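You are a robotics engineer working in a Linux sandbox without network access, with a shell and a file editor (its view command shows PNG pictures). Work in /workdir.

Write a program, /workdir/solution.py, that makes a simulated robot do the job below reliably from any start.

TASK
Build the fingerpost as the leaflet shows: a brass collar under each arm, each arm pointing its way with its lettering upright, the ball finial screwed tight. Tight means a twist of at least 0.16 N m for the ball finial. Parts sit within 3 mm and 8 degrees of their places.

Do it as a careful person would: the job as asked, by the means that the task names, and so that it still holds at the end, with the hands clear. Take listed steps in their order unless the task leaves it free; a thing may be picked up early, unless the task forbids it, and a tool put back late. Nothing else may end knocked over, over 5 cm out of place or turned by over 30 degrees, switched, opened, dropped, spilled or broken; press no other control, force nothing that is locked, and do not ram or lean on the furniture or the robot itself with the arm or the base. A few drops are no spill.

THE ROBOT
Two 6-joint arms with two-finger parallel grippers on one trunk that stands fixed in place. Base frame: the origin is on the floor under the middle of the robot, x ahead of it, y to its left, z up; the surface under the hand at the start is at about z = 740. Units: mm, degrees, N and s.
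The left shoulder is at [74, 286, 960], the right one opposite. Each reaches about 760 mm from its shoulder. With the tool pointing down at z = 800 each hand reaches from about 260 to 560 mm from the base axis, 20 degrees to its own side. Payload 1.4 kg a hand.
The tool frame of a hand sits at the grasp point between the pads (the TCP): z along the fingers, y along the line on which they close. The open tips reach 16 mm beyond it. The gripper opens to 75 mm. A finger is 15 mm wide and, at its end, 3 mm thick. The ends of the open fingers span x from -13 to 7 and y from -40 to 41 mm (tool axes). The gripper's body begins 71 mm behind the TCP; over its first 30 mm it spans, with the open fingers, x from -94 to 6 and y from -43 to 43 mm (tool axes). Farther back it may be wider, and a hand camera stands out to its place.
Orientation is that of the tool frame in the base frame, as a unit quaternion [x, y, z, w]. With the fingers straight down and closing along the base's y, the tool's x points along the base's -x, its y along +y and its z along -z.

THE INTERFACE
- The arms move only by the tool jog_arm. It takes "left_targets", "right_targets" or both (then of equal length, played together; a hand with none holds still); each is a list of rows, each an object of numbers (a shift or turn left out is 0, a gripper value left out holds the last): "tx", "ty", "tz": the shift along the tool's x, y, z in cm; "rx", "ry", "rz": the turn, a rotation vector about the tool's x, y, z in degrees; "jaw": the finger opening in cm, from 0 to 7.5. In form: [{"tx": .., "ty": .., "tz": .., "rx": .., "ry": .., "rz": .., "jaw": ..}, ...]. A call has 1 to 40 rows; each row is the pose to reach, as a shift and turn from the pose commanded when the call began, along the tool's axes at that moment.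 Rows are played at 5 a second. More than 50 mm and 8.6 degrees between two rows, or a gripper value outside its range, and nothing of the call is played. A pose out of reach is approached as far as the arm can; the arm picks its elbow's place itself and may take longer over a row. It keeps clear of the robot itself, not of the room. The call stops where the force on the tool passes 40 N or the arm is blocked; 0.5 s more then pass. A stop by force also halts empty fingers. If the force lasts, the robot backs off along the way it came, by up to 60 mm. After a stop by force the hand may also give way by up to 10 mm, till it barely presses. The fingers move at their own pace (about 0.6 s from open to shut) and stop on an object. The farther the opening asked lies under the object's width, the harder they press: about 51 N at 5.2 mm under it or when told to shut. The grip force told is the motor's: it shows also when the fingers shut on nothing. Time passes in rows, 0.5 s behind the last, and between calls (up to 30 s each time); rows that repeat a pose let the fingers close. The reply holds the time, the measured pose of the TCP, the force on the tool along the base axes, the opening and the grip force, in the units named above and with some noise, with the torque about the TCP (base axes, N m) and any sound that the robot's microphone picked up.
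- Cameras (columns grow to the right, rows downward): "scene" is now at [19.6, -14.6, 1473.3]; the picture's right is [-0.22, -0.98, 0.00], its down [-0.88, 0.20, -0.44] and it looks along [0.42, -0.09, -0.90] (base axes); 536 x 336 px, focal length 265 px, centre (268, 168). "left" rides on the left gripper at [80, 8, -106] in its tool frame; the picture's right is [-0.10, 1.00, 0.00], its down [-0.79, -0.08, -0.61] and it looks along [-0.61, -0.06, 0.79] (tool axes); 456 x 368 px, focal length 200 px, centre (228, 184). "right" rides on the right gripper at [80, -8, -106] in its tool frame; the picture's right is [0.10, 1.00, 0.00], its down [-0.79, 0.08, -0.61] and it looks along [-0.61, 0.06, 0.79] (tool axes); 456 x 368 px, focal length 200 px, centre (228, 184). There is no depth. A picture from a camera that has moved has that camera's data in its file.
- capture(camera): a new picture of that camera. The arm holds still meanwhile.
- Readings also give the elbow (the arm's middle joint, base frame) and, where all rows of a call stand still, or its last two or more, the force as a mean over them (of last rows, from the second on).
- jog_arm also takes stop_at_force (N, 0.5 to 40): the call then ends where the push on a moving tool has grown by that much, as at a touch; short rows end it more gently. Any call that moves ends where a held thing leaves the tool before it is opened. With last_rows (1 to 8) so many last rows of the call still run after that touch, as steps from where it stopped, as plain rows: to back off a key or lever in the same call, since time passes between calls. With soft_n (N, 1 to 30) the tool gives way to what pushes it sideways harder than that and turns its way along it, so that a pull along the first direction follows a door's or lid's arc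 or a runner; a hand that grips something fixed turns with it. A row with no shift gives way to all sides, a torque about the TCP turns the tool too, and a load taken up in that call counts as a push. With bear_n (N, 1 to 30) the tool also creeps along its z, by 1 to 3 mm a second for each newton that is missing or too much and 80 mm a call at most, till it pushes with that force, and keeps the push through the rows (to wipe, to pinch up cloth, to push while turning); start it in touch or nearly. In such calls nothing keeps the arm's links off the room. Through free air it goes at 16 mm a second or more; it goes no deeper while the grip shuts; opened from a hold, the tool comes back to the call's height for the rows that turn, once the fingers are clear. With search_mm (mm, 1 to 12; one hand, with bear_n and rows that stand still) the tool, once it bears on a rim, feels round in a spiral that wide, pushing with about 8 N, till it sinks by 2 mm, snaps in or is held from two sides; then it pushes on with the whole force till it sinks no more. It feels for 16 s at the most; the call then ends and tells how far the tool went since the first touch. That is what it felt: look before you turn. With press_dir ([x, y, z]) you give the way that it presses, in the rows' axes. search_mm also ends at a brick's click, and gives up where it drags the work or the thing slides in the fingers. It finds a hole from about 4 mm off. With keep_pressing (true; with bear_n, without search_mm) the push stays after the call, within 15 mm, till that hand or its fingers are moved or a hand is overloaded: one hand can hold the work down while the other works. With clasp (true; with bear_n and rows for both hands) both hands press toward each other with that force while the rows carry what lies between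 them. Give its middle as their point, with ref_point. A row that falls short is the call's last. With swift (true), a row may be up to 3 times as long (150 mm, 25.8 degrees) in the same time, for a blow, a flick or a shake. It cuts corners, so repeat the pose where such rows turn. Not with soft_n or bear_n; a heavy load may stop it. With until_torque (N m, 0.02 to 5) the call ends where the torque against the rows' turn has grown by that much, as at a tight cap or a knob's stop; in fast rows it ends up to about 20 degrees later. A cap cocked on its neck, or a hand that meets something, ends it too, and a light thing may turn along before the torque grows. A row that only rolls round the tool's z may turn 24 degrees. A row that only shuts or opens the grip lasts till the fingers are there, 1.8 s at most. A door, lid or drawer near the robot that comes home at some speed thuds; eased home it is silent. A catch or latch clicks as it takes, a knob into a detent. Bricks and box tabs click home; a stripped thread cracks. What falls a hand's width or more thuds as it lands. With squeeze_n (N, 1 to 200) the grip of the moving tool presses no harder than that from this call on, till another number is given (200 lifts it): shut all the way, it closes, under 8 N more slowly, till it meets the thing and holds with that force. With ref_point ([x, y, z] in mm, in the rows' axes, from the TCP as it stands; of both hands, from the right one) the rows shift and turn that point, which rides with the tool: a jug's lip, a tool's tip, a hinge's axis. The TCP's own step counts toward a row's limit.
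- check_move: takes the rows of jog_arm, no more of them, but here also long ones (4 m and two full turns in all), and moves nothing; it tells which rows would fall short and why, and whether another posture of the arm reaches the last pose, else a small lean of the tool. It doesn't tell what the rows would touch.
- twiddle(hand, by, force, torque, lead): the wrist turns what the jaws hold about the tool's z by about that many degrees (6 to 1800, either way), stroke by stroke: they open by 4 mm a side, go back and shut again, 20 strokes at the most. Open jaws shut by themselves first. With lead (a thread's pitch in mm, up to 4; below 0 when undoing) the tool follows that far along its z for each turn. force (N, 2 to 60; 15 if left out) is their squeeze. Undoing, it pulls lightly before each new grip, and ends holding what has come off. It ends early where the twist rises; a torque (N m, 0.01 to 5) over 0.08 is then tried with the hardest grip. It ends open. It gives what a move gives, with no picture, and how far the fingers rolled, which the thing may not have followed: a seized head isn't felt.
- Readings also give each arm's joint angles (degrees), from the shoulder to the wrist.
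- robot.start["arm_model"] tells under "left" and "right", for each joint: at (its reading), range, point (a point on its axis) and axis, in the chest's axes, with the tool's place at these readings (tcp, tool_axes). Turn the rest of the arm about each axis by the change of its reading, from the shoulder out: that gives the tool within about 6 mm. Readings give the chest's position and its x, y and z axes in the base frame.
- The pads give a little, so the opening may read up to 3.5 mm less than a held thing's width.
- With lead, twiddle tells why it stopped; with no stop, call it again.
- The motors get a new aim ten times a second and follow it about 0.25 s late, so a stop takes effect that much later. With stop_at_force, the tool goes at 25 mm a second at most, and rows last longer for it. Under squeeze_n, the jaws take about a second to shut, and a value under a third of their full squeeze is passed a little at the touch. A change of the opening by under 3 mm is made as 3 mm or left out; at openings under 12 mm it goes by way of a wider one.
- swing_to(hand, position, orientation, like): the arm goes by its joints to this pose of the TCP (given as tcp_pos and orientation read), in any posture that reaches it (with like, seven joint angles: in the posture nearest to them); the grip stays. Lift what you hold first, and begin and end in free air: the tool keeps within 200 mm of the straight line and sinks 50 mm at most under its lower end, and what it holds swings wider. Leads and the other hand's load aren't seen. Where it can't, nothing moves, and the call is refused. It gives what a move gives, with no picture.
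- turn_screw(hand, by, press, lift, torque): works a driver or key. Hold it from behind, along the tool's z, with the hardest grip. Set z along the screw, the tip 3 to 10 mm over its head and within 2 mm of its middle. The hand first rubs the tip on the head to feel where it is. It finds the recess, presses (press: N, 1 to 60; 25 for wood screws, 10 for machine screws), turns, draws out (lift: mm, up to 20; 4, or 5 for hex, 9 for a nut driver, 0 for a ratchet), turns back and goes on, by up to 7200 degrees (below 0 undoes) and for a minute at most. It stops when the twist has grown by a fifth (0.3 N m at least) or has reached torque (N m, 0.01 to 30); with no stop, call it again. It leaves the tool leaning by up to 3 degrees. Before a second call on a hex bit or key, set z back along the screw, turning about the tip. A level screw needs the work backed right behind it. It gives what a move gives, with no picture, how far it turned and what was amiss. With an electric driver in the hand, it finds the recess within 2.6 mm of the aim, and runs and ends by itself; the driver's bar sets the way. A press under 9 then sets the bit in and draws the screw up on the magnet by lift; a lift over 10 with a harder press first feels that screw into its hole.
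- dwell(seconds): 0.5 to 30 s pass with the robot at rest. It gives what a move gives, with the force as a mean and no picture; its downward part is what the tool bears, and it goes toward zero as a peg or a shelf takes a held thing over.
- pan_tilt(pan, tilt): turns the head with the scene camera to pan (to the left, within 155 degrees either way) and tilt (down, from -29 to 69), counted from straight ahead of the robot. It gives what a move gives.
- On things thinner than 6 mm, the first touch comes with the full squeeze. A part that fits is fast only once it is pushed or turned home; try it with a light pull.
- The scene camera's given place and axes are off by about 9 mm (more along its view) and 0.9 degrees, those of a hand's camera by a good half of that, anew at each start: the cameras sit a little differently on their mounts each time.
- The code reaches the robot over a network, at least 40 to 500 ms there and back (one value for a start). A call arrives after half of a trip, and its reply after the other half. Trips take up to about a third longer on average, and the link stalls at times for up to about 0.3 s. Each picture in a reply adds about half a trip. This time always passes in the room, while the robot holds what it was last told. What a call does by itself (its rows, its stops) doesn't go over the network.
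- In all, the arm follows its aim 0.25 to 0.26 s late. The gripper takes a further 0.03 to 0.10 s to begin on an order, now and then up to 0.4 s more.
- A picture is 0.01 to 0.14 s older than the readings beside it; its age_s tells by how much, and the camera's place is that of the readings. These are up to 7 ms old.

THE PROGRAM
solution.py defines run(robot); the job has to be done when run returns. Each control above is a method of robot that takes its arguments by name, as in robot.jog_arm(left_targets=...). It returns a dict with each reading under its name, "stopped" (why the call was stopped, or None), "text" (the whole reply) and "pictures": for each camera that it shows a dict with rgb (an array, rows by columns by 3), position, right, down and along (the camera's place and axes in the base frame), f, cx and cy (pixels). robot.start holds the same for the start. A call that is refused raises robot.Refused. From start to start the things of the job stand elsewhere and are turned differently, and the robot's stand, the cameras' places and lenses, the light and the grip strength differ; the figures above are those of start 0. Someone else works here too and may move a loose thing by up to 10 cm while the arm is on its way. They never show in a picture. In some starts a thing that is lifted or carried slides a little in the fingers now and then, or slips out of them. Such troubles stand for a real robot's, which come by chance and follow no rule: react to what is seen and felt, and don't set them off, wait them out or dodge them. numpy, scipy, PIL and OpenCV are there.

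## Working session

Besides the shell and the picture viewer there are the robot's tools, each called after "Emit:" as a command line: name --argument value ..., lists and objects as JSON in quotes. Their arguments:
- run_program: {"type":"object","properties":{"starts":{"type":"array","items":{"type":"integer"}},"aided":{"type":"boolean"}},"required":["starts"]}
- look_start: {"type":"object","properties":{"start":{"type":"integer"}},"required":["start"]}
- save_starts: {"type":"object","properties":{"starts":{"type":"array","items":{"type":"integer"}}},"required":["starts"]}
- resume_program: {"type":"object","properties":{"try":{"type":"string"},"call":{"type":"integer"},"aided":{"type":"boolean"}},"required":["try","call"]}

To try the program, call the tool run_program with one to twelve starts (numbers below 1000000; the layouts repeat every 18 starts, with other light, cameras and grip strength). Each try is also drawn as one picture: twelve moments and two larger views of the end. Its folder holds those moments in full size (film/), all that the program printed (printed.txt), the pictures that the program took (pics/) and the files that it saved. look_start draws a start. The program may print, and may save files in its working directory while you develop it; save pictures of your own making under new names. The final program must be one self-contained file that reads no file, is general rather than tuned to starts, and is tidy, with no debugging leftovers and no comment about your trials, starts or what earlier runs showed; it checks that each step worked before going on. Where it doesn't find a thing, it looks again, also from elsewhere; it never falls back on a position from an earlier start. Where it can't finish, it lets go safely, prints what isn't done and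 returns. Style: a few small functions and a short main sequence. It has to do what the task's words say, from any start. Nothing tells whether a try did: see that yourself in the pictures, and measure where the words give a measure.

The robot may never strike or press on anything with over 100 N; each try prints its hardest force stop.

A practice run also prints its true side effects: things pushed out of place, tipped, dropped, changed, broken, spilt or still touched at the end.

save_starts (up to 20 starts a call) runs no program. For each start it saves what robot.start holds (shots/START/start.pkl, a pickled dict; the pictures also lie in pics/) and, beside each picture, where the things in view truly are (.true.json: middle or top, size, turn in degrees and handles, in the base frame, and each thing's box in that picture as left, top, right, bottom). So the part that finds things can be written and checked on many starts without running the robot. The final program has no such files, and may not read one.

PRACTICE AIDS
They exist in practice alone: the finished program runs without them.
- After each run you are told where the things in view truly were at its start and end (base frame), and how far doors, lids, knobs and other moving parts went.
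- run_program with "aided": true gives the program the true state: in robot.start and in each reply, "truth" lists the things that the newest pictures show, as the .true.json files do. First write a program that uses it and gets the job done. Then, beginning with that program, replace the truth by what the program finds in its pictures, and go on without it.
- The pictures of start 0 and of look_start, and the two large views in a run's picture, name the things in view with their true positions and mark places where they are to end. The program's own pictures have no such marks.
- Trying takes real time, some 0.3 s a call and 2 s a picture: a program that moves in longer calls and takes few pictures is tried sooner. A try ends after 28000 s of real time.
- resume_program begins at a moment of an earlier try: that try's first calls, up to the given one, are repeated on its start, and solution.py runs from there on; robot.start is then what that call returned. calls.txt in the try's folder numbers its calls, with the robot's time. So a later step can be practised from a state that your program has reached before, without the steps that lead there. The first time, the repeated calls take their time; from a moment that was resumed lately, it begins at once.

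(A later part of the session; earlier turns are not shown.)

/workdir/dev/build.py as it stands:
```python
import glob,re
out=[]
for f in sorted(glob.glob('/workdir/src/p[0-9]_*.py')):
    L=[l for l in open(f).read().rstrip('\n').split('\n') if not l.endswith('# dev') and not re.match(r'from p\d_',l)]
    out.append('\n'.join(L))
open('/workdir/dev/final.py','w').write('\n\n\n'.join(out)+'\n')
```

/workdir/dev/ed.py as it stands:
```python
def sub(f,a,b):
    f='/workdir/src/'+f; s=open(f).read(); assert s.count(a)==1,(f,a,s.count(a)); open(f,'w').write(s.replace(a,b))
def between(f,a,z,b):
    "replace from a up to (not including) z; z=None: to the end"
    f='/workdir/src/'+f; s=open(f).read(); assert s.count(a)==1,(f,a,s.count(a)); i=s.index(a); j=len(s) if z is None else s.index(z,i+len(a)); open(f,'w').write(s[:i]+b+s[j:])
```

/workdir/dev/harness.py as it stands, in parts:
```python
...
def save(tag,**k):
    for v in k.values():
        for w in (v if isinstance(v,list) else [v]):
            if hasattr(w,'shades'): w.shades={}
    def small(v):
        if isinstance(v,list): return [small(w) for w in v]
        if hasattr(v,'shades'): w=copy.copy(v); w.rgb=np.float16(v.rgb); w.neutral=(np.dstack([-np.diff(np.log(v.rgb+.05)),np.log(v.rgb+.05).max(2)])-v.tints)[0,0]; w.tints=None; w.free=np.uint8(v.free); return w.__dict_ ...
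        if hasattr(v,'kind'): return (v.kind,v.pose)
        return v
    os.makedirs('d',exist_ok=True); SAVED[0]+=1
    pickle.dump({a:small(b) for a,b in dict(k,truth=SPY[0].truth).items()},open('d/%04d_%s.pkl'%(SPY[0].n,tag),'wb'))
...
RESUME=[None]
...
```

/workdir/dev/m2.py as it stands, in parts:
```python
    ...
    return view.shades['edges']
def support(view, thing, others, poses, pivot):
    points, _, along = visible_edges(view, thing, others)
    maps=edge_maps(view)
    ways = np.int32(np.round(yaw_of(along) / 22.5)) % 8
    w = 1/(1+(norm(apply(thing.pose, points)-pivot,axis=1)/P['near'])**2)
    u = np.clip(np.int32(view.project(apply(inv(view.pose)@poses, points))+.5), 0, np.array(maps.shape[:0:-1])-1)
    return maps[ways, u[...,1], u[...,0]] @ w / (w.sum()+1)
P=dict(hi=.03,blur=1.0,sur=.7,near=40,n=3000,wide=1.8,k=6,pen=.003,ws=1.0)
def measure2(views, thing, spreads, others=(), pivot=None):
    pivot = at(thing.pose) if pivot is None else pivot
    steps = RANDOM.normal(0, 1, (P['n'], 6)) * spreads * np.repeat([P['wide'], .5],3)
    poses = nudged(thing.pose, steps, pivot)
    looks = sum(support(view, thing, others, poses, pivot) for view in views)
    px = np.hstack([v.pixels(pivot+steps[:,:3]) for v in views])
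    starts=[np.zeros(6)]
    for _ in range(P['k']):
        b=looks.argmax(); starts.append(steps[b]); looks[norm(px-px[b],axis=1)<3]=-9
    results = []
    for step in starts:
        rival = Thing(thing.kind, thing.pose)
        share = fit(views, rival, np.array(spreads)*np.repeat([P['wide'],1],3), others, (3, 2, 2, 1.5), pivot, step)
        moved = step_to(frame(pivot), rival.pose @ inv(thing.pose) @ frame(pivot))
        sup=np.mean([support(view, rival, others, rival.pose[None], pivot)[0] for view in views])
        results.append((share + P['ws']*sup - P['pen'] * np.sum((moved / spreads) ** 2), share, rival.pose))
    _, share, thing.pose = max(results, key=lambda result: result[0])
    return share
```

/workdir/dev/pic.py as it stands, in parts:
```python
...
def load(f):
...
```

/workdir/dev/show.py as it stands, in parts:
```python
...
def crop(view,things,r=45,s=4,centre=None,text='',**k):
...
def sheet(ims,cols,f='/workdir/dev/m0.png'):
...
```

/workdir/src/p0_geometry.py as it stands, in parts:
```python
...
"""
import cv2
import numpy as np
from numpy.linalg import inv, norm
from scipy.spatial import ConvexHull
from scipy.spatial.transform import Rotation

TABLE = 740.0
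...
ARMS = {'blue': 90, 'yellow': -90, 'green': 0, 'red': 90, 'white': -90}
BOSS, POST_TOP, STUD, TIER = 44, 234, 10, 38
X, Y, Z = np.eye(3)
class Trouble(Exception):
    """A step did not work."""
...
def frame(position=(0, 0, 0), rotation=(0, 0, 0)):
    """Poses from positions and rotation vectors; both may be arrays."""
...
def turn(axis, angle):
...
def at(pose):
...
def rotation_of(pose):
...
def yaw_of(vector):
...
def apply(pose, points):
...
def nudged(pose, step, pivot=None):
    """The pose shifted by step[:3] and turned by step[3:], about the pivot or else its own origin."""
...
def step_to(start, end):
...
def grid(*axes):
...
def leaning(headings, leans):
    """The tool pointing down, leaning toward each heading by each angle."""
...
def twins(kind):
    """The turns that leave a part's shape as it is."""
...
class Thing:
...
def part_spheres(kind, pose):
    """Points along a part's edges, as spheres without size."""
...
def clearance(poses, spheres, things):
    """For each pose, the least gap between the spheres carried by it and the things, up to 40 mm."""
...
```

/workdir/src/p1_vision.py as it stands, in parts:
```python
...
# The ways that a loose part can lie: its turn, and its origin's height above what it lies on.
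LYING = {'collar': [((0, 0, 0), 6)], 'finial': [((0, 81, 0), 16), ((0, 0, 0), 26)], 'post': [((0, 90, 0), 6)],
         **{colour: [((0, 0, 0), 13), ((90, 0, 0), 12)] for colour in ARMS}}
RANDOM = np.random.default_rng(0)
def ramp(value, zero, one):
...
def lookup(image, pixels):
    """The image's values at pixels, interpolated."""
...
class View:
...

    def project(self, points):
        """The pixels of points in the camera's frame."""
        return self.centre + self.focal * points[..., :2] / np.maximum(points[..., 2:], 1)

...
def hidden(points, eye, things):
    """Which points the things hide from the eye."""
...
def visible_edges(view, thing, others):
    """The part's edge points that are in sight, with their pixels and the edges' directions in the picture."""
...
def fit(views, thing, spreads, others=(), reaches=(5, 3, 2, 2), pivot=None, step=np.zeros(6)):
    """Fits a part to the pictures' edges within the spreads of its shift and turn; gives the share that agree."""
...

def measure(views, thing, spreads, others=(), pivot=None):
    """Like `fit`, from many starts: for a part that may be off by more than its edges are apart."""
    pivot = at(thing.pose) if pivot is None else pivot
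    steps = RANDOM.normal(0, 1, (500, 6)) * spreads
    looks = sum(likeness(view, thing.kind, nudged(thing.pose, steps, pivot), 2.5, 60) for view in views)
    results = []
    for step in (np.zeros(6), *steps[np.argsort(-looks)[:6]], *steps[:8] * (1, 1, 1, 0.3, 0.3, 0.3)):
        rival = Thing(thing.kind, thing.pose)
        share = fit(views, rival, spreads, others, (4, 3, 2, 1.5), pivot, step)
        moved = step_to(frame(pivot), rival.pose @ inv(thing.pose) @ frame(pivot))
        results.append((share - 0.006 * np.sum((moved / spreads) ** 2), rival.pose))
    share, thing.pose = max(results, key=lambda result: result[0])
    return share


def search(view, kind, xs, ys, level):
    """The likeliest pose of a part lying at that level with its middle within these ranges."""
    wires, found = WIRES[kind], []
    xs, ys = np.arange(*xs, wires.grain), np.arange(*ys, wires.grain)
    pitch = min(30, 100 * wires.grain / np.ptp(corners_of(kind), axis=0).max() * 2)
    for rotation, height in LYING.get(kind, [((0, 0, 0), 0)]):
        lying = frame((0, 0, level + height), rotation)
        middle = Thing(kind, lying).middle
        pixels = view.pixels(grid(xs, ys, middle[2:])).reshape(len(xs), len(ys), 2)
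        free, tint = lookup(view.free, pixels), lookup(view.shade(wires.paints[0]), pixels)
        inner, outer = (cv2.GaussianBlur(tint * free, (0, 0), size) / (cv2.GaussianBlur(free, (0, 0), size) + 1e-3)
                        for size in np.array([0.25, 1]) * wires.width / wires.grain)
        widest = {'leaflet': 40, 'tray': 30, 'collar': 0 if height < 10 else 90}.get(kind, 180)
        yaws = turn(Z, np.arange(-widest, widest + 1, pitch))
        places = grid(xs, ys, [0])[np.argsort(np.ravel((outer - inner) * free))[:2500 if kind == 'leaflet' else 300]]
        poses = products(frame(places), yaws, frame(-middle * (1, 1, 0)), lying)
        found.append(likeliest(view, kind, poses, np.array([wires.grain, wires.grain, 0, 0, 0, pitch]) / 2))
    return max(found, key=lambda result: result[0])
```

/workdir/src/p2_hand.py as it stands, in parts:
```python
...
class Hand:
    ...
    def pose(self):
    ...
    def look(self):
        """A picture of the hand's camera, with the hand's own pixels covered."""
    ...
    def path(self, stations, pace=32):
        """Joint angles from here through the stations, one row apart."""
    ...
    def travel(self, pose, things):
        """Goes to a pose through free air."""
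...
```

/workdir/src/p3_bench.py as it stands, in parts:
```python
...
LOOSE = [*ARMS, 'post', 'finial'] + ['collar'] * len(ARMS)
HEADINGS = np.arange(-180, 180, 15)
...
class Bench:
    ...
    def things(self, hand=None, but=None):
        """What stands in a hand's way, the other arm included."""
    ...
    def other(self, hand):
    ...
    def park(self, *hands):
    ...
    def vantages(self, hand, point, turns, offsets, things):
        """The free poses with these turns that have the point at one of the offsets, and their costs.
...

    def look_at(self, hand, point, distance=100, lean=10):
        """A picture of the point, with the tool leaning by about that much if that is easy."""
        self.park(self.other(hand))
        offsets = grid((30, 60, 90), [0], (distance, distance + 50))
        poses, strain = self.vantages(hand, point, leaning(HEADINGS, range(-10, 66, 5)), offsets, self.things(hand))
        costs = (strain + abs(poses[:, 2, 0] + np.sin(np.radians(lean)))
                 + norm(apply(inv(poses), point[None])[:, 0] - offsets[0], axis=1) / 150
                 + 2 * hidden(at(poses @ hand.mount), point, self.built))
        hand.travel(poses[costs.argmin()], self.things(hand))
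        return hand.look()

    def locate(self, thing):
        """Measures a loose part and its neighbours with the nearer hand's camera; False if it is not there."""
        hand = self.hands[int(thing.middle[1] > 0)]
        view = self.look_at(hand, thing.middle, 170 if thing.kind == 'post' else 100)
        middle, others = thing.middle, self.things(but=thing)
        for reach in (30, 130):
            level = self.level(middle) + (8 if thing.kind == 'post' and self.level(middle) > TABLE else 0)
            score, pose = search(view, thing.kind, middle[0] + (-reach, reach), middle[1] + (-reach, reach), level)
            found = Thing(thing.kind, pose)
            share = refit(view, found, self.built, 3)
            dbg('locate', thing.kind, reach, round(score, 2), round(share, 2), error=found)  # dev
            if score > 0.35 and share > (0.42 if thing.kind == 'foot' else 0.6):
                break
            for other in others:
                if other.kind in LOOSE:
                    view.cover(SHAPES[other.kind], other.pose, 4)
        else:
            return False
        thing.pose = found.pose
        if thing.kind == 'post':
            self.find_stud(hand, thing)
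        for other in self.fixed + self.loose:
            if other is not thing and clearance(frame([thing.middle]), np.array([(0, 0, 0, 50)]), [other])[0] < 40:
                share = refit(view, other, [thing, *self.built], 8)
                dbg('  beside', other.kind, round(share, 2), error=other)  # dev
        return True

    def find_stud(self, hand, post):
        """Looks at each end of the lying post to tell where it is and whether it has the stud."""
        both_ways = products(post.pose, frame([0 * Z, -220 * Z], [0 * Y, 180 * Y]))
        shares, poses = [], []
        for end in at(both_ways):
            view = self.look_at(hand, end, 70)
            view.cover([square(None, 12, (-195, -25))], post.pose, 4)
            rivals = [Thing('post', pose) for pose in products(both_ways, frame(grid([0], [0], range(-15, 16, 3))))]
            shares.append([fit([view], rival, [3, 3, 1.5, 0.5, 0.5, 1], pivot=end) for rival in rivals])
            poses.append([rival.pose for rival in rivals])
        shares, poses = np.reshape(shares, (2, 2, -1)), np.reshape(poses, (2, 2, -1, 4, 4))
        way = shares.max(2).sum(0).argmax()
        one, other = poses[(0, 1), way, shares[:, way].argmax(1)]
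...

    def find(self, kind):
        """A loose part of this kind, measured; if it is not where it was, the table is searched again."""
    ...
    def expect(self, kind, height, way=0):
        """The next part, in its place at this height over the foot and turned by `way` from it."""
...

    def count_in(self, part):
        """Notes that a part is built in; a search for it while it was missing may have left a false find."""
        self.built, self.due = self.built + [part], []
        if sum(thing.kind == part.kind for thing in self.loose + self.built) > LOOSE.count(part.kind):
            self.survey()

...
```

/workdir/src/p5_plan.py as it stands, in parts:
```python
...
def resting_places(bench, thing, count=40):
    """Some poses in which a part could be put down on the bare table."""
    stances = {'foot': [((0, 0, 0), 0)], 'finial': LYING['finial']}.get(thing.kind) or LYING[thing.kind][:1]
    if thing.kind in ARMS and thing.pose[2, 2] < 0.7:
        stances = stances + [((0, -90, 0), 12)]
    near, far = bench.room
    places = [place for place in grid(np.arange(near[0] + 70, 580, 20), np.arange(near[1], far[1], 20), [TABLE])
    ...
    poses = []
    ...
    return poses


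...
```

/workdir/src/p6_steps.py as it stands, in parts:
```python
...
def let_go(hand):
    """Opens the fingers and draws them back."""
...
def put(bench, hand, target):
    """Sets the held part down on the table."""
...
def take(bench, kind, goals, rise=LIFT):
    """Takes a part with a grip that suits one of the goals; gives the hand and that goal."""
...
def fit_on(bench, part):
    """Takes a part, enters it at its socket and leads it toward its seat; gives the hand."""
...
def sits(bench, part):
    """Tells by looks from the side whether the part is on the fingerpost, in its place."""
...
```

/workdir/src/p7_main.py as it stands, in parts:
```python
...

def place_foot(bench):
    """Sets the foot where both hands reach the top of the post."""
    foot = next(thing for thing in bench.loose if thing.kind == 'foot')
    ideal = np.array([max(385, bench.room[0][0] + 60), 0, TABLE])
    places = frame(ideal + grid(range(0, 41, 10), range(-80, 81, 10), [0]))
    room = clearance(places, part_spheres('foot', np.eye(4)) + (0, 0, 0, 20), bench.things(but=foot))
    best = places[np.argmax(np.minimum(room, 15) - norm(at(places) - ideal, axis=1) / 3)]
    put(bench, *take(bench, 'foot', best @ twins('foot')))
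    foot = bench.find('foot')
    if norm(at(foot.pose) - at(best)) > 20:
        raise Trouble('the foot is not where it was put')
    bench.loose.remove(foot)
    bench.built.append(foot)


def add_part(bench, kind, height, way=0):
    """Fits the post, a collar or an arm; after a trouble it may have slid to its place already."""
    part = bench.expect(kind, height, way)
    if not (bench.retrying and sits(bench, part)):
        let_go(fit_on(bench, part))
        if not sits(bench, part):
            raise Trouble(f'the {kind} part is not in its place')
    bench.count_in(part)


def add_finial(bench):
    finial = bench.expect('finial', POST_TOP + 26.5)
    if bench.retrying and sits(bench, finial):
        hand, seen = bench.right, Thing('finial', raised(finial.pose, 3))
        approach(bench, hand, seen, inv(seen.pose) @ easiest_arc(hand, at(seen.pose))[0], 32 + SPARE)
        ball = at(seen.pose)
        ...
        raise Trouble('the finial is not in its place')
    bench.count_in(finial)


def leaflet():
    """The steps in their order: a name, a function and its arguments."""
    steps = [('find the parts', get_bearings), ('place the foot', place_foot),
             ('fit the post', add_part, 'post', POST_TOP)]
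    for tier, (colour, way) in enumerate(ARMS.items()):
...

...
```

```bash
cd /workdir/dev && export OMP_NUM_THREADS=1 && sed -i "s/np.array(spreads)\*np.repeat(\[P\['wide'\],1\],3), others/spreads, others/" m2.py && cat > t6.py <<'E'
from pic import *
from m2 import *
ims=[]
for f in ('026_start3/d/0444','032_start16/d/0707','032_start5/d/0330','026_start0/d/0328'):
    d=load('/workdir/runs/'+f+'_align.pkl'); base,part,point=d['base'],d['part'],d['point']; V=d['views']
    others=[t for t in d['built'] if t.kind!=base.kind or norm(at(t.pose)-at(base.pose))>1]
    sh=[]
    for v in V:
        s=Thing(base.kind,base.pose); sh.append(measure2([v],s,[3.5,3.5,2,.7,.7,3],others+[part],point))
        v.pose=frame(point-apply(s.pose@inv(base.pose),point[None])[0])@v.pose
    p=Thing(part.kind,part.pose); s=measure2(V,p,[4,4,3,2.5,2.5,2.5],d['built'],point+22*Z)
    tr=lambda t:min([u for u in d['truth'] if u.kind==t.kind],key=lambda u:norm(u.middle-t.middle))
    print(f,sh,s,at(p.pose)-base.middle,at(tr(p).pose)-tr(base).middle, rotation_of(p.pose),rotation_of(tr(p).pose),rotation_of(tr(base).pose), [yaw_of(point-at(v.pose)) for v in V])
    for v in V: ims.append(crop(v,[p,base],60,3,point+15*Z,text=f[-4:]))
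sheet(ims,4)
E
python t6.py; python t5.py new | tail -12
```

```text
026_start3/d/0444 [np.float64(0.8034682080924855), np.float64(0.8208955223880597)] 0.7142857142857143 [  3.9  -0.3 138.7] [ -6.  -1. 140.] [  1.7  -0.8 179.4] [  0.    1.6 179. ] [ 0.8  0.8 90. ] [np.float64(82.26968715804442), np.float64(-4.380586242621839)]
032_start16/d/0707 [np.float64(0.8018018018018018), np.float64(0.7233009708737864)] 0.9230769230769231 [  2.1   6.1 137.2] [  5.1   6.9 139. ] [ -2.8   0.8 -93.1] [  0.8  -0.8 -93. ] [ 0.  0. 91.] [np.float64(9.002001935465897), np.float64(-98.2206739646876)]
032_start5/d/0330 [np.float64(0.8659003831417624), np.float64(0.8962962962962963)] 0.92 [  0.7  -3.1 139.1] [  1.  -7. 140.] [  -0.4    3.5 -178.7] [   0.    -4.7 -179.9] [  -0.   -0. -180.] [np.float64(39.200494287644744), np.float64(96.30799724914696)]
026_start0/d/0328 [np.float64(0.8294930875576036), np.float64(0.8904109589041096)] 0.7991071428571429 [ -0.6   3.3 138.2] [ -1.   0. 136.] [0.6 0.2 0.1] [1. 0. 0.] [ 0.  0. 89.] [np.float64(80.60381318203616), np.float64(-6.115198210752724)]
026_start0/d/0110_align.pkl post [0.93, 3.02, 0.69, 4.54]
026_start3/d/0444_align.pkl red [0.7, 10.18, 0.4, 10.72]
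032_start16/d/0237_align.pkl collar [0.67, 2.41, 0.71, 5.83]
032_start16/d/0319_align.pkl blue [0.79, 2.05, 0.66, 11.97]
032_start16/d/0691_align.pkl green [0.68, 1.87, 0.72, 4.63]
['t5.py', 'new'] align 62 [0.86, 1.84, 0.83, 1.85] 1 5
026_start0/d/0076_pregrasp.pkl post [0.98, 0.34, 0.91, 8.19]
032_start16/d/0818_pregrasp.pkl red [0.76, 1.32, 0.67, 6.3]
032_start5/d/0519_pregrasp.pkl red [0.85, 0.12, 0.84, 3.26]
['t5.py', 'new'] pregrasp 63 [0.92, 0.25, 0.92, 0.74] 0 3
```

View /workdir/dev/m0.png

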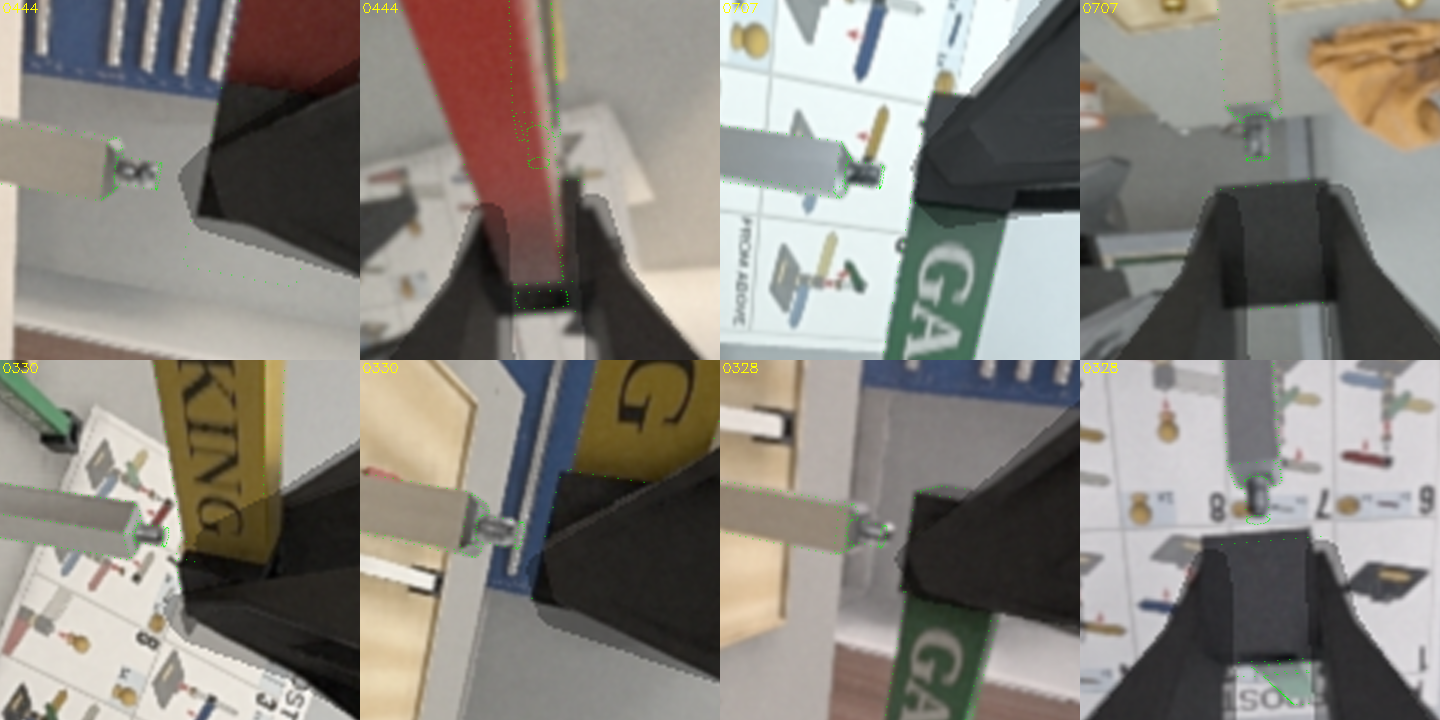

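```bash
cd /workdir/dev && export OMP_NUM_THREADS=1 && cat > e1.py <<'E'
from ed import *
between('p1_vision.py','def measure(','def search(','''def support(view, thing, others, poses, pivot):
    """For poses close to the part's own, how clearly the picture shows its edges, above all near the pivot."""
    points, _, along = visible_edges(view, thing, others)
    ways = np.int32(np.round(yaw_of(along) / 22.5)) % 8
    weights = 1 / (1 + (norm(apply(thing.pose, points) - pivot, axis=1) / 40) ** 2)
    pixels = np.clip(view.project(apply(inv(view.pose) @ poses, points)) + 0.5, 0, np.subtract(view.free.shape[::-1], 1))
    columns, rows = np.int32(np.moveaxis(pixels, 2, 0))
    return (view.edges[ways, rows, columns] * view.free[rows, columns]) @ weights / (weights.sum() + 1)


def measure(views, thing, spreads, others=(), pivot=None):
    """Like `fit`, from several likely starts: for a part that may be off by more than its edges are apart."""
    pivot = at(thing.pose) if pivot is None else pivot
    steps = RANDOM.normal(0, 1, (3000, 6)) * spreads * np.repeat([1.8, 0.5], 3)
    scores = sum(support(view, thing, others, nudged(thing.pose, steps, pivot), pivot) for view in views)
    pixels = np.hstack([view.pixels(pivot + steps[:, :3]) for view in views])
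    step, results = np.zeros(6), []
    for _ in range(8):
        rival = Thing(thing.kind, thing.pose)
        share = fit(views, rival, spreads, others, (3, 2, 2, 1.5), pivot, step)
        clarity = np.mean([support(view, rival, others, rival.pose[None], pivot) for view in views])
        moved = step_to(frame(pivot), rival.pose @ inv(thing.pose) @ frame(pivot))
        results.append((share + clarity - 0.003 * np.sum((moved / spreads) ** 2), share, rival.pose))
        step = steps[scores.argmax()]
        scores[norm(pixels - pixels[scores.argmax()], axis=1) < 3] = -np.inf
    _, share, thing.pose = max(results, key=lambda result: result[0])
    return share


''')
sub('p1_vision.py','''    def project(self, points):
''','''    @cached_property
    def edges(self):
        """For each of eight directions, a map of how clearly an edge runs that way."""
        east, south = (cv2.Sobel(self.rgb, -1, *order, scale=1 / 8) for order in ((1, 0), (0, 1)))
        slopes = [norm(south * np.cos(way) - east * np.sin(way), axis=2) for way in np.arange(8) * np.pi / 8]
        maps = np.float32(ramp(slopes - np.roll(slopes, 4, 0), 0.002, 0.03))
        return gaussian_filter(maps, (0, 1, 1)) - 0.7 * gaussian_filter(maps, (0, 5, 5))

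    def project(self, points):
''')
sub('p0_geometry.py','''import cv2
''','''from functools import cached_property

import cv2
''')
sub('p0_geometry.py','''from scipy.spatial import ConvexHull
''','''from scipy.ndimage import gaussian_filter
from scipy.spatial import ConvexHull
''')
E
python e1.py; sed -i "s/if hasattr(w,'shades'): w.shades={}/if hasattr(w,'shades'): w.shades={}; w.__dict__.pop('edges',None)/" harness.py
cat > t7.py <<'E'
from pic import *
rows={c:[] for c in ARMS}
for f in sorted(glob.glob('/workdir/runs/0[23]*/d/*seat.pkl')):
    d=load(f); v=d['view']; t=d['thing']
    arms=[u for u in d['truth'] if u.kind in ARMS and at(u.pose)[2]>800]
    for u in arms:
        if len(rows[u.kind])>=6: continue
        a=Thing(u.kind,u.pose); eye=apply(inv(a.pose),at(v.pose)[None])[0]; r=eye-65*X
        if abs(r[1])/norm(r)<.6 or norm(r)>260: continue
        if measure([v],a,[4,4,3,1,1,3])<.7: continue
        s=np.sign(eye[1]); g=grid(np.arange(14,-14,-.5),[6*s],np.arange(10,132,.5)[::-int(s)])[:,::-1]
        px=v.pixels(apply(a.pose,g)).reshape(56,244,2)
        if lookup(v.free,px).mean()<.8: continue
        rows[u.kind].append((255*lookup(v.rgb,px)[...,::-1]).astype('u1'))
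sheet([ (rows[c]+[np.zeros((56,244,3),'u1')]*6)[i] for c in ARMS for i in range(6)],6)
E
python t7.py
```

```text
(no output)
```

View /workdir/dev/m0.png

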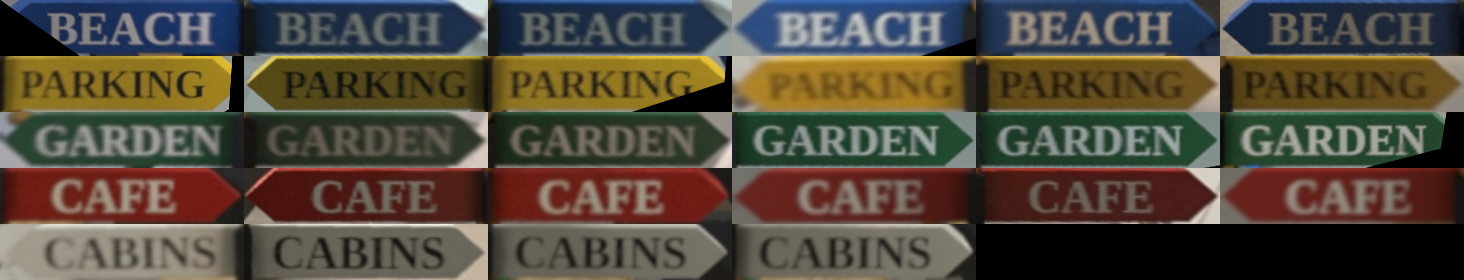

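```bash
cd /workdir/dev && export OMP_NUM_THREADS=1 && python -c "import cv2,PIL;print(cv2.__version__,PIL.__version__)" && cat > t7.py <<'E'
from pic import *
out=[]
for f in sorted(glob.glob('/workdir/runs/0[23]*/d/*seat.pkl')+glob.glob('/workdir/runs/0[23]*/d/*pregrasp.pkl')):
    try: d=load(f); v=d['view']
    except Exception: continue
    for u in [u for u in d['truth'] if u.kind in ARMS]:
        a=Thing(u.kind,u.pose); eye=apply(inv(a.pose),at(v.pose)[None])[0]; r=eye-65*X
        if abs(r[1])/norm(r)<.35 or norm(r)>260 or sum(o[0]==u.kind for o in out)>45: continue
        s=np.sign(eye[1]); g=grid(np.arange(11,-11.1,-1),[6*s],np.arange(15,120,1)[::-int(s)])[:,::-1]
        if lookup(v.free,v.pixels(apply(a.pose,g))).mean()<.85: continue
        if measure([v],a,[4,4,3,1,1,3])<.6: continue
        px=v.pixels(apply(a.pose,g)).reshape(23,105,2)
        hid=hidden(apply(a.pose,g),at(v.pose),[w for w in d['truth'] if w is not u and w.kind in ARMS]).mean()
        out.append((u.kind,lookup(v.rgb,px),lookup(v.free,px),abs(r[1])/norm(r),norm(r),hid,f))
pickle.dump(out,open('faces.pkl','wb')); print(len(out))
E
time python t7.py
cat > t8.py <<'E'
from pic import *
W={'blue':('BEACH',82,1),'yellow':('PARKING',92,-1),'green':('GARDEN',94,1),'red':('CAFE',63,1),'white':('CABINS',86,-1)}
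def tpl(word,w,font,th):
    im=cv2.putText(np.zeros((120,700),np.uint8),word,(10,90),font,3,255,th)
    x,y,a,b=cv2.boundingRect(im); im=cv2.resize(np.float32(im[y:y+b,x:x+a]),(w,16),interpolation=cv2.INTER_AREA)
    return cv2.GaussianBlur(im,(0,0),.8,borderType=cv2.BORDER_CONSTANT)
F=pickle.load(open('faces.pkl','rb'))
for font in (cv2.FONT_HERSHEY_COMPLEX,cv2.FONT_HERSHEY_TRIPLEX):
  for th in (4,7):
    for pieces in (1,0):
        R={k:[] for k in W}
        for k,rgb,free,c,dist,hid,f in F:
            if hid>.15: continue
            word,w,pol=W[k]; T=tpl(word,w,font,th); g=np.float32(pol*rgb.mean(2)); sc=[]
            for G in (g,g[::-1,::-1].copy()):
                x0=(105-w)//2; n=pieces or len(word); e=np.linspace(0,w,n+1).astype(int)
                sc.append(np.mean([cv2.matchTemplate(G[:,x0+a-4:x0+b+4],T[:,a:b],cv2.TM_CCOEFF_NORMED).max() for a,b in zip(e,e[1:])]))
            R[k].append(sc)
        print(font,th,pieces,*['%s n%d up %.2f d %.2f min %.2f |'%(k,len(r),np.median(np.array(r)[:,0]),np.median(-np.diff(r)),np.min(-np.diff(r))) for k,r in R.items()])
E
python t8.py
```

```text
4.12.0 12.3.0
103
3 4 1 blue n38 up 0.73 d 0.47 min 0.36 | yellow n19 up 0.47 d 0.34 min 0.08 | green n14 up 0.59 d 0.38 min 0.34 | red n14 up 0.66 d 0.47 min 0.17 | white n16 up 0.62 d 0.39 min 0.33 |
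3 4 0 blue n38 up 0.82 d 0.39 min 0.13 | yellow n19 up 0.68 d 0.30 min 0.18 | green n14 up 0.78 d 0.43 min 0.39 | red n14 up 0.83 d 0.50 min 0.06 | white n16 up 0.68 d 0.27 min 0.24 |
3 7 1 blue n38 up 0.73 d 0.46 min 0.34 | yellow n19 up 0.47 d 0.34 min 0.07 | green n14 up 0.70 d 0.44 min 0.35 | red n14 up 0.71 d 0.47 min 0.14 | white n16 up 0.61 d 0.35 min 0.28 |
3 7 0 blue n38 up 0.85 d 0.39 min 0.17 | yellow n19 up 0.68 d 0.31 min 0.17 | green n14 up 0.82 d 0.47 min 0.40 | red n14 up 0.84 d 0.46 min 0.03 | white n16 up 0.67 d 0.27 min 0.21 |
4 4 1 blue n38 up 0.77 d 0.49 min 0.39 | yellow n19 up 0.55 d 0.42 min 0.10 | green n14 up 0.65 d 0.37 min 0.34 | red n14 up 0.67 d 0.48 min 0.19 | white n16 up 0.66 d 0.37 min 0.31 |
4 4 0 blue n38 up 0.86 d 0.41 min 0.14 | yellow n19 up 0.72 d 0.32 min 0.19 | green n14 up 0.83 d 0.42 min 0.37 | red n14 up 0.87 d 0.55 min 0.08 | white n16 up 0.74 d 0.29 min 0.26 |
4 7 1 blue n38 up 0.76 d 0.47 min 0.37 | yellow n19 up 0.53 d 0.39 min 0.08 | green n14 up 0.73 d 0.44 min 0.33 | red n14 up 0.73 d 0.49 min 0.16 | white n16 up 0.65 d 0.34 min 0.28 |
4 7 0 blue n38 up 0.87 d 0.40 min 0.16 | yellow n19 up 0.71 d 0.32 min 0.17 | green n14 up 0.86 d 0.45 min 0.38 | red n14 up 0.87 d 0.50 min 0.04 | white n16 up 0.72 d 0.28 min 0.24 |
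real	0m32.981s
user	0m31.117s
sys	0m1.656s
```

```bash
cd /workdir/dev && export OMP_NUM_THREADS=1 && cat > e1.py <<'E'
from ed import *
sub('p0_geometry.py',"""BOSS, POST_TOP""","""WORDS = {'blue': ('BEACH', 82), 'yellow': ('PARKING', 92), 'green': ('GARDEN', 94), 'red': ('CAFE', 63),
         'white': ('CABINS', 86)}  # each with its length
BOSS, POST_TOP""")
sub('p1_vision.py',"[((0, 0, 0), 13), ((90, 0, 0), 12)] for","[((0, 0, 0), 13), ((0, -90, 0), 12), ((90, 0, 0), 12)] for")
open('/workdir/src/p1_vision.py','a').write('''

def uprightness(view, arm):
    """How much better the arm's word matches the face in sight upright than upside down."""
    word, length = WORDS[arm.kind]
    letters = cv2.putText(np.zeros((120, 700), np.uint8), word, (10, 90), cv2.FONT_HERSHEY_TRIPLEX, 3, 255, 4)
    x, y, width, height = cv2.boundingRect(letters)
    letters = cv2.resize(np.float32(letters[y:y + height, x:x + width]), (length, 16), interpolation=cv2.INTER_AREA)
    side = np.sign(at(inv(arm.pose) @ view.pose)[1])
    points = grid(range(11, -12, -1), [6 * side], 67 - side * np.arange(-length / 2 - 4, length / 2 + 5))[:, ::-1]
    face = lookup(view.rgb, view.pixels(apply(arm.pose, points))).mean(1).reshape(23, -1)
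    ink, letters = abs(face - np.median(face)), gaussian_filter(letters, 0.8, mode='constant')
    upright, over = (cv2.matchTemplate(image, letters, cv2.TM_CCOEFF_NORMED).max() for image in (ink, np.flip(ink)))
    return upright - over
''')
between('p3_bench.py','    def look_at(','    def locate(','''    def look_at(self, hand, point, distance=100, lean=10, face=0 * Z):
        """A picture of the point, with the tool leaning by about that much, from the side of the face's normal."""
        self.park(self.other(hand))
        offsets = grid((30, 60, 90), [0], (distance, distance + 50))
        poses, strain = self.vantages(hand, point, leaning(HEADINGS, range(-10, 66, 5)), offsets, self.things(hand))
        eyes = at(poses @ hand.mount)
        costs = (strain + abs(poses[:, 2, 0] + np.sin(np.radians(lean))) + 2 * hidden(eyes, point, self.built)
                 + norm(apply(inv(poses), point[None])[:, 0] - offsets[0], axis=1) / 150
                 - 4 * np.minimum((eyes - point) @ face / norm(eyes - point, axis=1), 0.7))
        hand.travel(poses[costs.argmin()], self.things(hand))
        return hand.look()

''')
sub('p3_bench.py','''                dbg('  beside', other.kind, round(share, 2), error=other)  # dev
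''','''                dbg('  beside', other.kind, round(share, 2), error=other)  # dev
        if thing.kind in ARMS:
            self.read(hand, thing)
''')
sub('p3_bench.py','''    def find_stud(''','''    def read(self, hand, arm):
        """Looks at an arm's lettering, if need be on both faces, to tell which way up the arm is."""
        nearer = arm.pose[:3, 1] * np.sign(arm.pose[:3, 1] @ (at(hand.shoulder) - arm.middle))
        for face in (nearer, -nearer):
            view, seen = self.look_at(hand, arm.middle, 80, 30, face), Thing(arm.kind, arm.pose)
            share = measure([view], seen, [3.5, 3.5, 2, 1, 1, 2], self.built, arm.middle)
            upright = uprightness(view, seen)
            dbg('  read', arm.kind, round(share, 2), '%.2f' % upright, error=seen, view=view)  # dev
            if share > 0.4 and abs(upright) > 0.15:
                arm.pose = arm.pose @ turn(X, 0 if upright > 0 else 180)
                break

    def find_stud(''')
sub('p3_bench.py','''    def count_in(self, part):
        """Notes that a part is built in; a search for it while it was missing may have left a false find."""
        self.built, self.due = self.built + [part], []
        if sum(thing.kind == part.kind for thing in self.loose + self.built) > LOOSE.count(part.kind):
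''','''    def count_in(self):
        """Notes that the expected part is built in; a search for it while it was missing may have left a false find."""
        self.built, self.due, kind = self.built + self.due, [], self.due[0].kind
        if sum(thing.kind == kind for thing in self.loose + self.built) > LOOSE.count(kind):
''')
sub('p5_plan.py','''    stances = {'foot': [((0, 0, 0), 0)], 'finial': LYING['finial']}.get(thing.kind) or LYING[thing.kind][:1]
    if thing.kind in ARMS and thing.pose[2, 2] < 0.7:
        stances = stances + [((0, -90, 0), 12)]
''','''    stances = LYING[thing.kind][:1 if thing.kind in ARMS and thing.pose[2, 2] > 0.7 else 2]
''')
sub('p1_vision.py','''LYING = {'collar': [((0, 0, 0), 6)], 'finial': [((0, 81, 0), 16), ((0, 0, 0), 26)], 'post': [((0, 90, 0), 6)],
''','''LYING = {**dict.fromkeys(('leaflet', 'tray', 'foot'), [((0, 0, 0), 0)]),
         'collar': [((0, 0, 0), 6)], 'finial': [((0, 81, 0), 16), ((0, 0, 0), 26)], 'post': [((0, 90, 0), 6)],
''')
sub('p1_vision.py',"LYING.get(kind, [((0, 0, 0), 0)])","LYING[kind]")
between('p7_main.py','def place_foot(','def add_finial(','''def place_foot(bench):
    """Sets the foot where both hands reach the top of the post, unless it stands so already."""
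    bench.loose, bench.built, bench.due = bench.built + bench.loose, [], []
    foot = next(thing for thing in bench.loose if thing.kind == 'foot')
    ideal = np.array([max(385, bench.room[0][0] + 60), 0, TABLE])
    places = frame(ideal + grid(range(0, 41, 10), range(-80, 81, 10), [0]))
    room = clearance(places, part_spheres('foot', np.eye(4)) + (0, 0, 0, 20), bench.things(but=foot))
    goals = places[np.argmax(np.minimum(room, 15) - norm(at(places) - ideal, axis=1) / 3)] @ twins('foot')
    if norm(step_to(foot.pose, goals), axis=1).min() > 12:
        put(bench, *take(bench, 'foot', goals))
    foot = bench.find('foot')
    if norm(step_to(foot.pose, goals), axis=1).min() > 20:
        raise Trouble('the foot is not where it was put')
    bench.loose.remove(foot)
    bench.built.append(foot)


def add_part(bench, kind, height, way=0):
    """Fits the post, a collar or an arm; after a trouble it may have slid to its place already."""
    if not (bench.retrying and bench.built and sits(bench, bench.expect(kind, height, way))):
        if kind == 'post':
            place_foot(bench)
        part = bench.expect(kind, height, way)
        let_go(fit_on(bench, part))
        if not sits(bench, part):
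            raise Trouble(f'the {kind} part is not in its place')
    bench.count_in()


''')
sub('p7_main.py','bench.count_in(finial)','bench.count_in()')
sub('p7_main.py','''('find the parts', get_bearings), ('place the foot', place_foot),
             ('fit the post', add_part, 'post', POST_TOP)]''','''('find the parts', get_bearings), ('fit the post', add_part, 'post', POST_TOP)]''')
E
python e1.py
cat > t8.py <<'E'
from pic import *
r=[]
for f in sorted(glob.glob('/workdir/runs/032*/d/*seat.pkl'))+['/workdir/runs/032_start16/d/0818_pregrasp.pkl']:
    d=load(f); v=d['view']; t=d['thing']
    if t.kind in ARMS: print(f[-18:],t.kind,'%.2f'%uprightness(v,t),'%.2f'%uprightness(v,Thing(t.kind,t.pose@turn(X,180))),end=' | ')
E
python t8.py; python build.py; python -c "import final"
```

```text
16/d/0352_seat.pkl blue 0.23 -0.23 | 16/d/0484_seat.pkl yellow 0.42 -0.42 | 16/d/0724_seat.pkl green 0.20 -0.20 | 16/d/0800_seat.pkl red -0.09 0.09 | 16/d/0806_seat.pkl red -0.10 0.10 | 16/d/0888_seat.pkl red -0.06 0.06 | 16/d/0894_seat.pkl red -0.03 0.03 | 16/d/0953_seat.pkl red 0.16 -0.16 | 16/d/0960_seat.pkl red -0.01 0.01 | 16/d/1017_seat.pkl red -0.02 0.02 | 16/d/1023_seat.pkl red -0.02 0.02 | 16/d/1081_seat.pkl red 0.09 -0.09 | 16/d/1087_seat.pkl red 0.21 -0.21 | t5/d/0227_seat.pkl blue -0.05 0.05 | t5/d/0346_seat.pkl yellow 0.44 -0.44 | t5/d/0469_seat.pkl green 0.05 -0.05 | t5/d/0572_seat.pkl red 0.43 -0.43 | t5/d/0653_seat.pkl white 0.37 -0.37 | /0818_pregrasp.pkl red -0.38 0.38 | 
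```

```bash
cd /workdir && cat > solution.py <<'E'
import sys; sys.path.insert(0,'/workdir/dev')
from harness import *
RESUME[0]=('032_start16',5)
from p7_main import run
E
```

```text
(no output)
```

Emit:
resume_program --try "032_start16" --call 764 --aided true

```text
start 16: the program crashed; ended at 1083 s after 0 calls; force stops 0; side effects: none; picture: runs/033_start16/film.png
truly, at the start (base frame, mm): iron signpost foot middle [462.0, -4.0, 762.0], turned -12.0 degrees; square post middle [452.0, -193.0, 758.0], turned 93.0 degrees; brass collar middle [334.0, -37.0, 746.0], turned 78.0 degrees; blue sign arm middle [490.0, 409.0, 757.0], turned -101.0 degrees; brass collar middle [369.0, -328.0, 750.0], turned 93.0 degrees; yellow sign arm middle [319.0, 443.0, 757.0], turned -101.0 degrees; brass collar middle [456.0, -263.0, 750.0], turned 93.0 degrees; green sign arm middle [562.0, 380.0, 757.0], turned 75.0 degrees; brass collar middle [459.0, -323.0, 750.0], turned 93.0 degrees; red sign arm middle [376.0, 432.0, 757.0], turned -101.0 degrees; brass collar middle [537.0, -105.0, 746.0], turned 95.0 degrees; white sign arm middle [433.0, 420.0, 757.0], turned -101.0 degrees; ball finial middle [594.0, -341.0, 759.0], turned 44.0 degrees; collar tray middle [456.0, -258.0, 746.0], turned -87.0 degrees; sign arm tray middle [433.0, 419.0, 746.0], turned -101.0 degrees
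truly, at the end (base frame, mm): iron signpost foot middle [493.0, 79.0, 762.0], turned 0.0 degrees; square post middle [493.0, 79.0, 869.0], turned 90.0 degrees; brass collar middle [493.0, 79.0, 790.0], turned 162.0 degrees; blue sign arm middle [552.0, 80.0, 809.0], turned 1.0 degrees; brass collar middle [369.0, -328.0, 750.0], turned 93.0 degrees; yellow sign arm middle [434.0, 79.0, 847.0], turned -179.0 degrees; brass collar middle [493.0, 80.0, 866.0], turned -144.0 degrees; green sign arm middle [493.0, 21.0, 885.0], turned -90.0 degrees; brass collar middle [493.0, 80.0, 904.0], turned 164.0 degrees; red sign arm middle [377.0, 432.0, 757.0], turned -101.0 degrees; brass collar middle [493.0, 79.0, 828.0], turned 135.0 degrees; white sign arm middle [433.0, 420.0, 757.0], turned -101.0 degrees; ball finial middle [594.0, -341.0, 759.0], turned 29.0 degrees; sign arm tray middle [433.0, 419.0, 746.0], turned -101.0 degrees; fingerpost leaflet middle [768.0, 212.0, 873.0], turned -81.0 degrees; collar tray middle [456.0, -258.0, 746.0], turned -87.0 degrees
Traceback (most recent call last):
  File "/workdir/src/p7_main.py", line 105, in run
    bench, steps = Bench(robot), leaflet()
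                   ~~~~~^^^^^^^
  File "/workdir/src/p3_bench.py", line 27, in __init__
    self.hands = self.right, self.left = Hand(robot, 'right'), Hand(robot, 'left')
                                                               ~~~~^^^^^^^^^^^^^^^
  File "/workdir/src/p2_hand.py", line 34, in __init__
    self.mount = inv(self.read_pose) @ camera_pose(robot.start['pictures'][name])
                                                   ~~~~~~~~~~~~~~~~~~~~~~~^^^^^^
KeyError: 'left'
```

```bash
cd /workdir && cat >> dev/harness.py <<'E'
def run(robot):
    import p7_main
    if RESUME[0]: robot.start=pickle.load(open('/workdir/runs/%s/cp_%s.pkl'%RESUME[0],'rb'))[1]
    p7_main.run(robot)
E
cat > solution.py <<'E'
import sys; sys.path.insert(0,'/workdir/dev')
from harness import *
RESUME[0]=('032_start16',5)
E
```

```text
(no output)
```

Emit:
resume_program --try "032_start16" --call 764 --aided true

```text
start 16: the program ran to its end; ended at 1928 s after 393 calls; force stops 0; side effects: none; picture: runs/034_start16/film.png
truly, at the start (base frame, mm): iron signpost foot middle [462.0, -4.0, 762.0], turned -12.0 degrees; square post middle [452.0, -193.0, 758.0], turned 93.0 degrees; brass collar middle [334.0, -37.0, 746.0], turned 78.0 degrees; blue sign arm middle [490.0, 409.0, 757.0], turned -101.0 degrees; brass collar middle [369.0, -328.0, 750.0], turned 93.0 degrees; yellow sign arm middle [319.0, 443.0, 757.0], turned -101.0 degrees; brass collar middle [456.0, -263.0, 750.0], turned 93.0 degrees; green sign arm middle [562.0, 380.0, 757.0], turned 75.0 degrees; brass collar middle [459.0, -323.0, 750.0], turned 93.0 degrees; red sign arm middle [376.0, 432.0, 757.0], turned -101.0 degrees; brass collar middle [537.0, -105.0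, 746.0], turned 95.0 degrees; white sign arm middle [433.0, 420.0, 757.0], turned -101.0 degrees; ball finial middle [594.0, -341.0, 759.0], turned 44.0 degrees; collar tray middle [456.0, -258.0, 746.0], turned -87.0 degrees; sign arm tray middle [433.0, 419.0, 746.0], turned -101.0 degrees
truly, at the end (base frame, mm): iron signpost foot middle [493.0, 79.0, 762.0], turned 0.0 degrees; blue sign arm middle [552.0, 76.0, 809.0], turned -3.0 degrees; brass collar middle [493.0, 79.0, 942.0], turned 40.0 degrees; yellow sign arm middle [434.0, 82.0, 847.0], turned 177.0 degrees; green sign arm middle [488.0, 20.0, 885.0], turned -94.0 degrees; red sign arm middle [551.0, 75.0, 923.0], turned -4.0 degrees; white sign arm middle [433.0, 82.0, 961.0], turned 177.0 degrees; ball finial middle [493.0, 79.0, 996.0], turned 46.0 degrees; sign arm tray middle [436.0, 419.0, 746.0], turned -102.0 degrees; orange t-shirt middle [597.0, -540.0, 775.0], its own corners (two of the hem, then the upper outer ends) [[516.0, -535.0, 742.0], [592.0, -517.0, 741.0], [613.0, -638.0, 741.0], [536.0, -467.0, 743.0]], the middle of its top edge [689.0, -593.0, 742.0], 17% lying open; collar tray middle [456.0, -258.0, 746.0], turned -87.0 degrees
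screw the finial tight: stopped in row 1 (right hand): the held thing left the tool; the commanded pose is now the measured one
The fingerpost is built.
```

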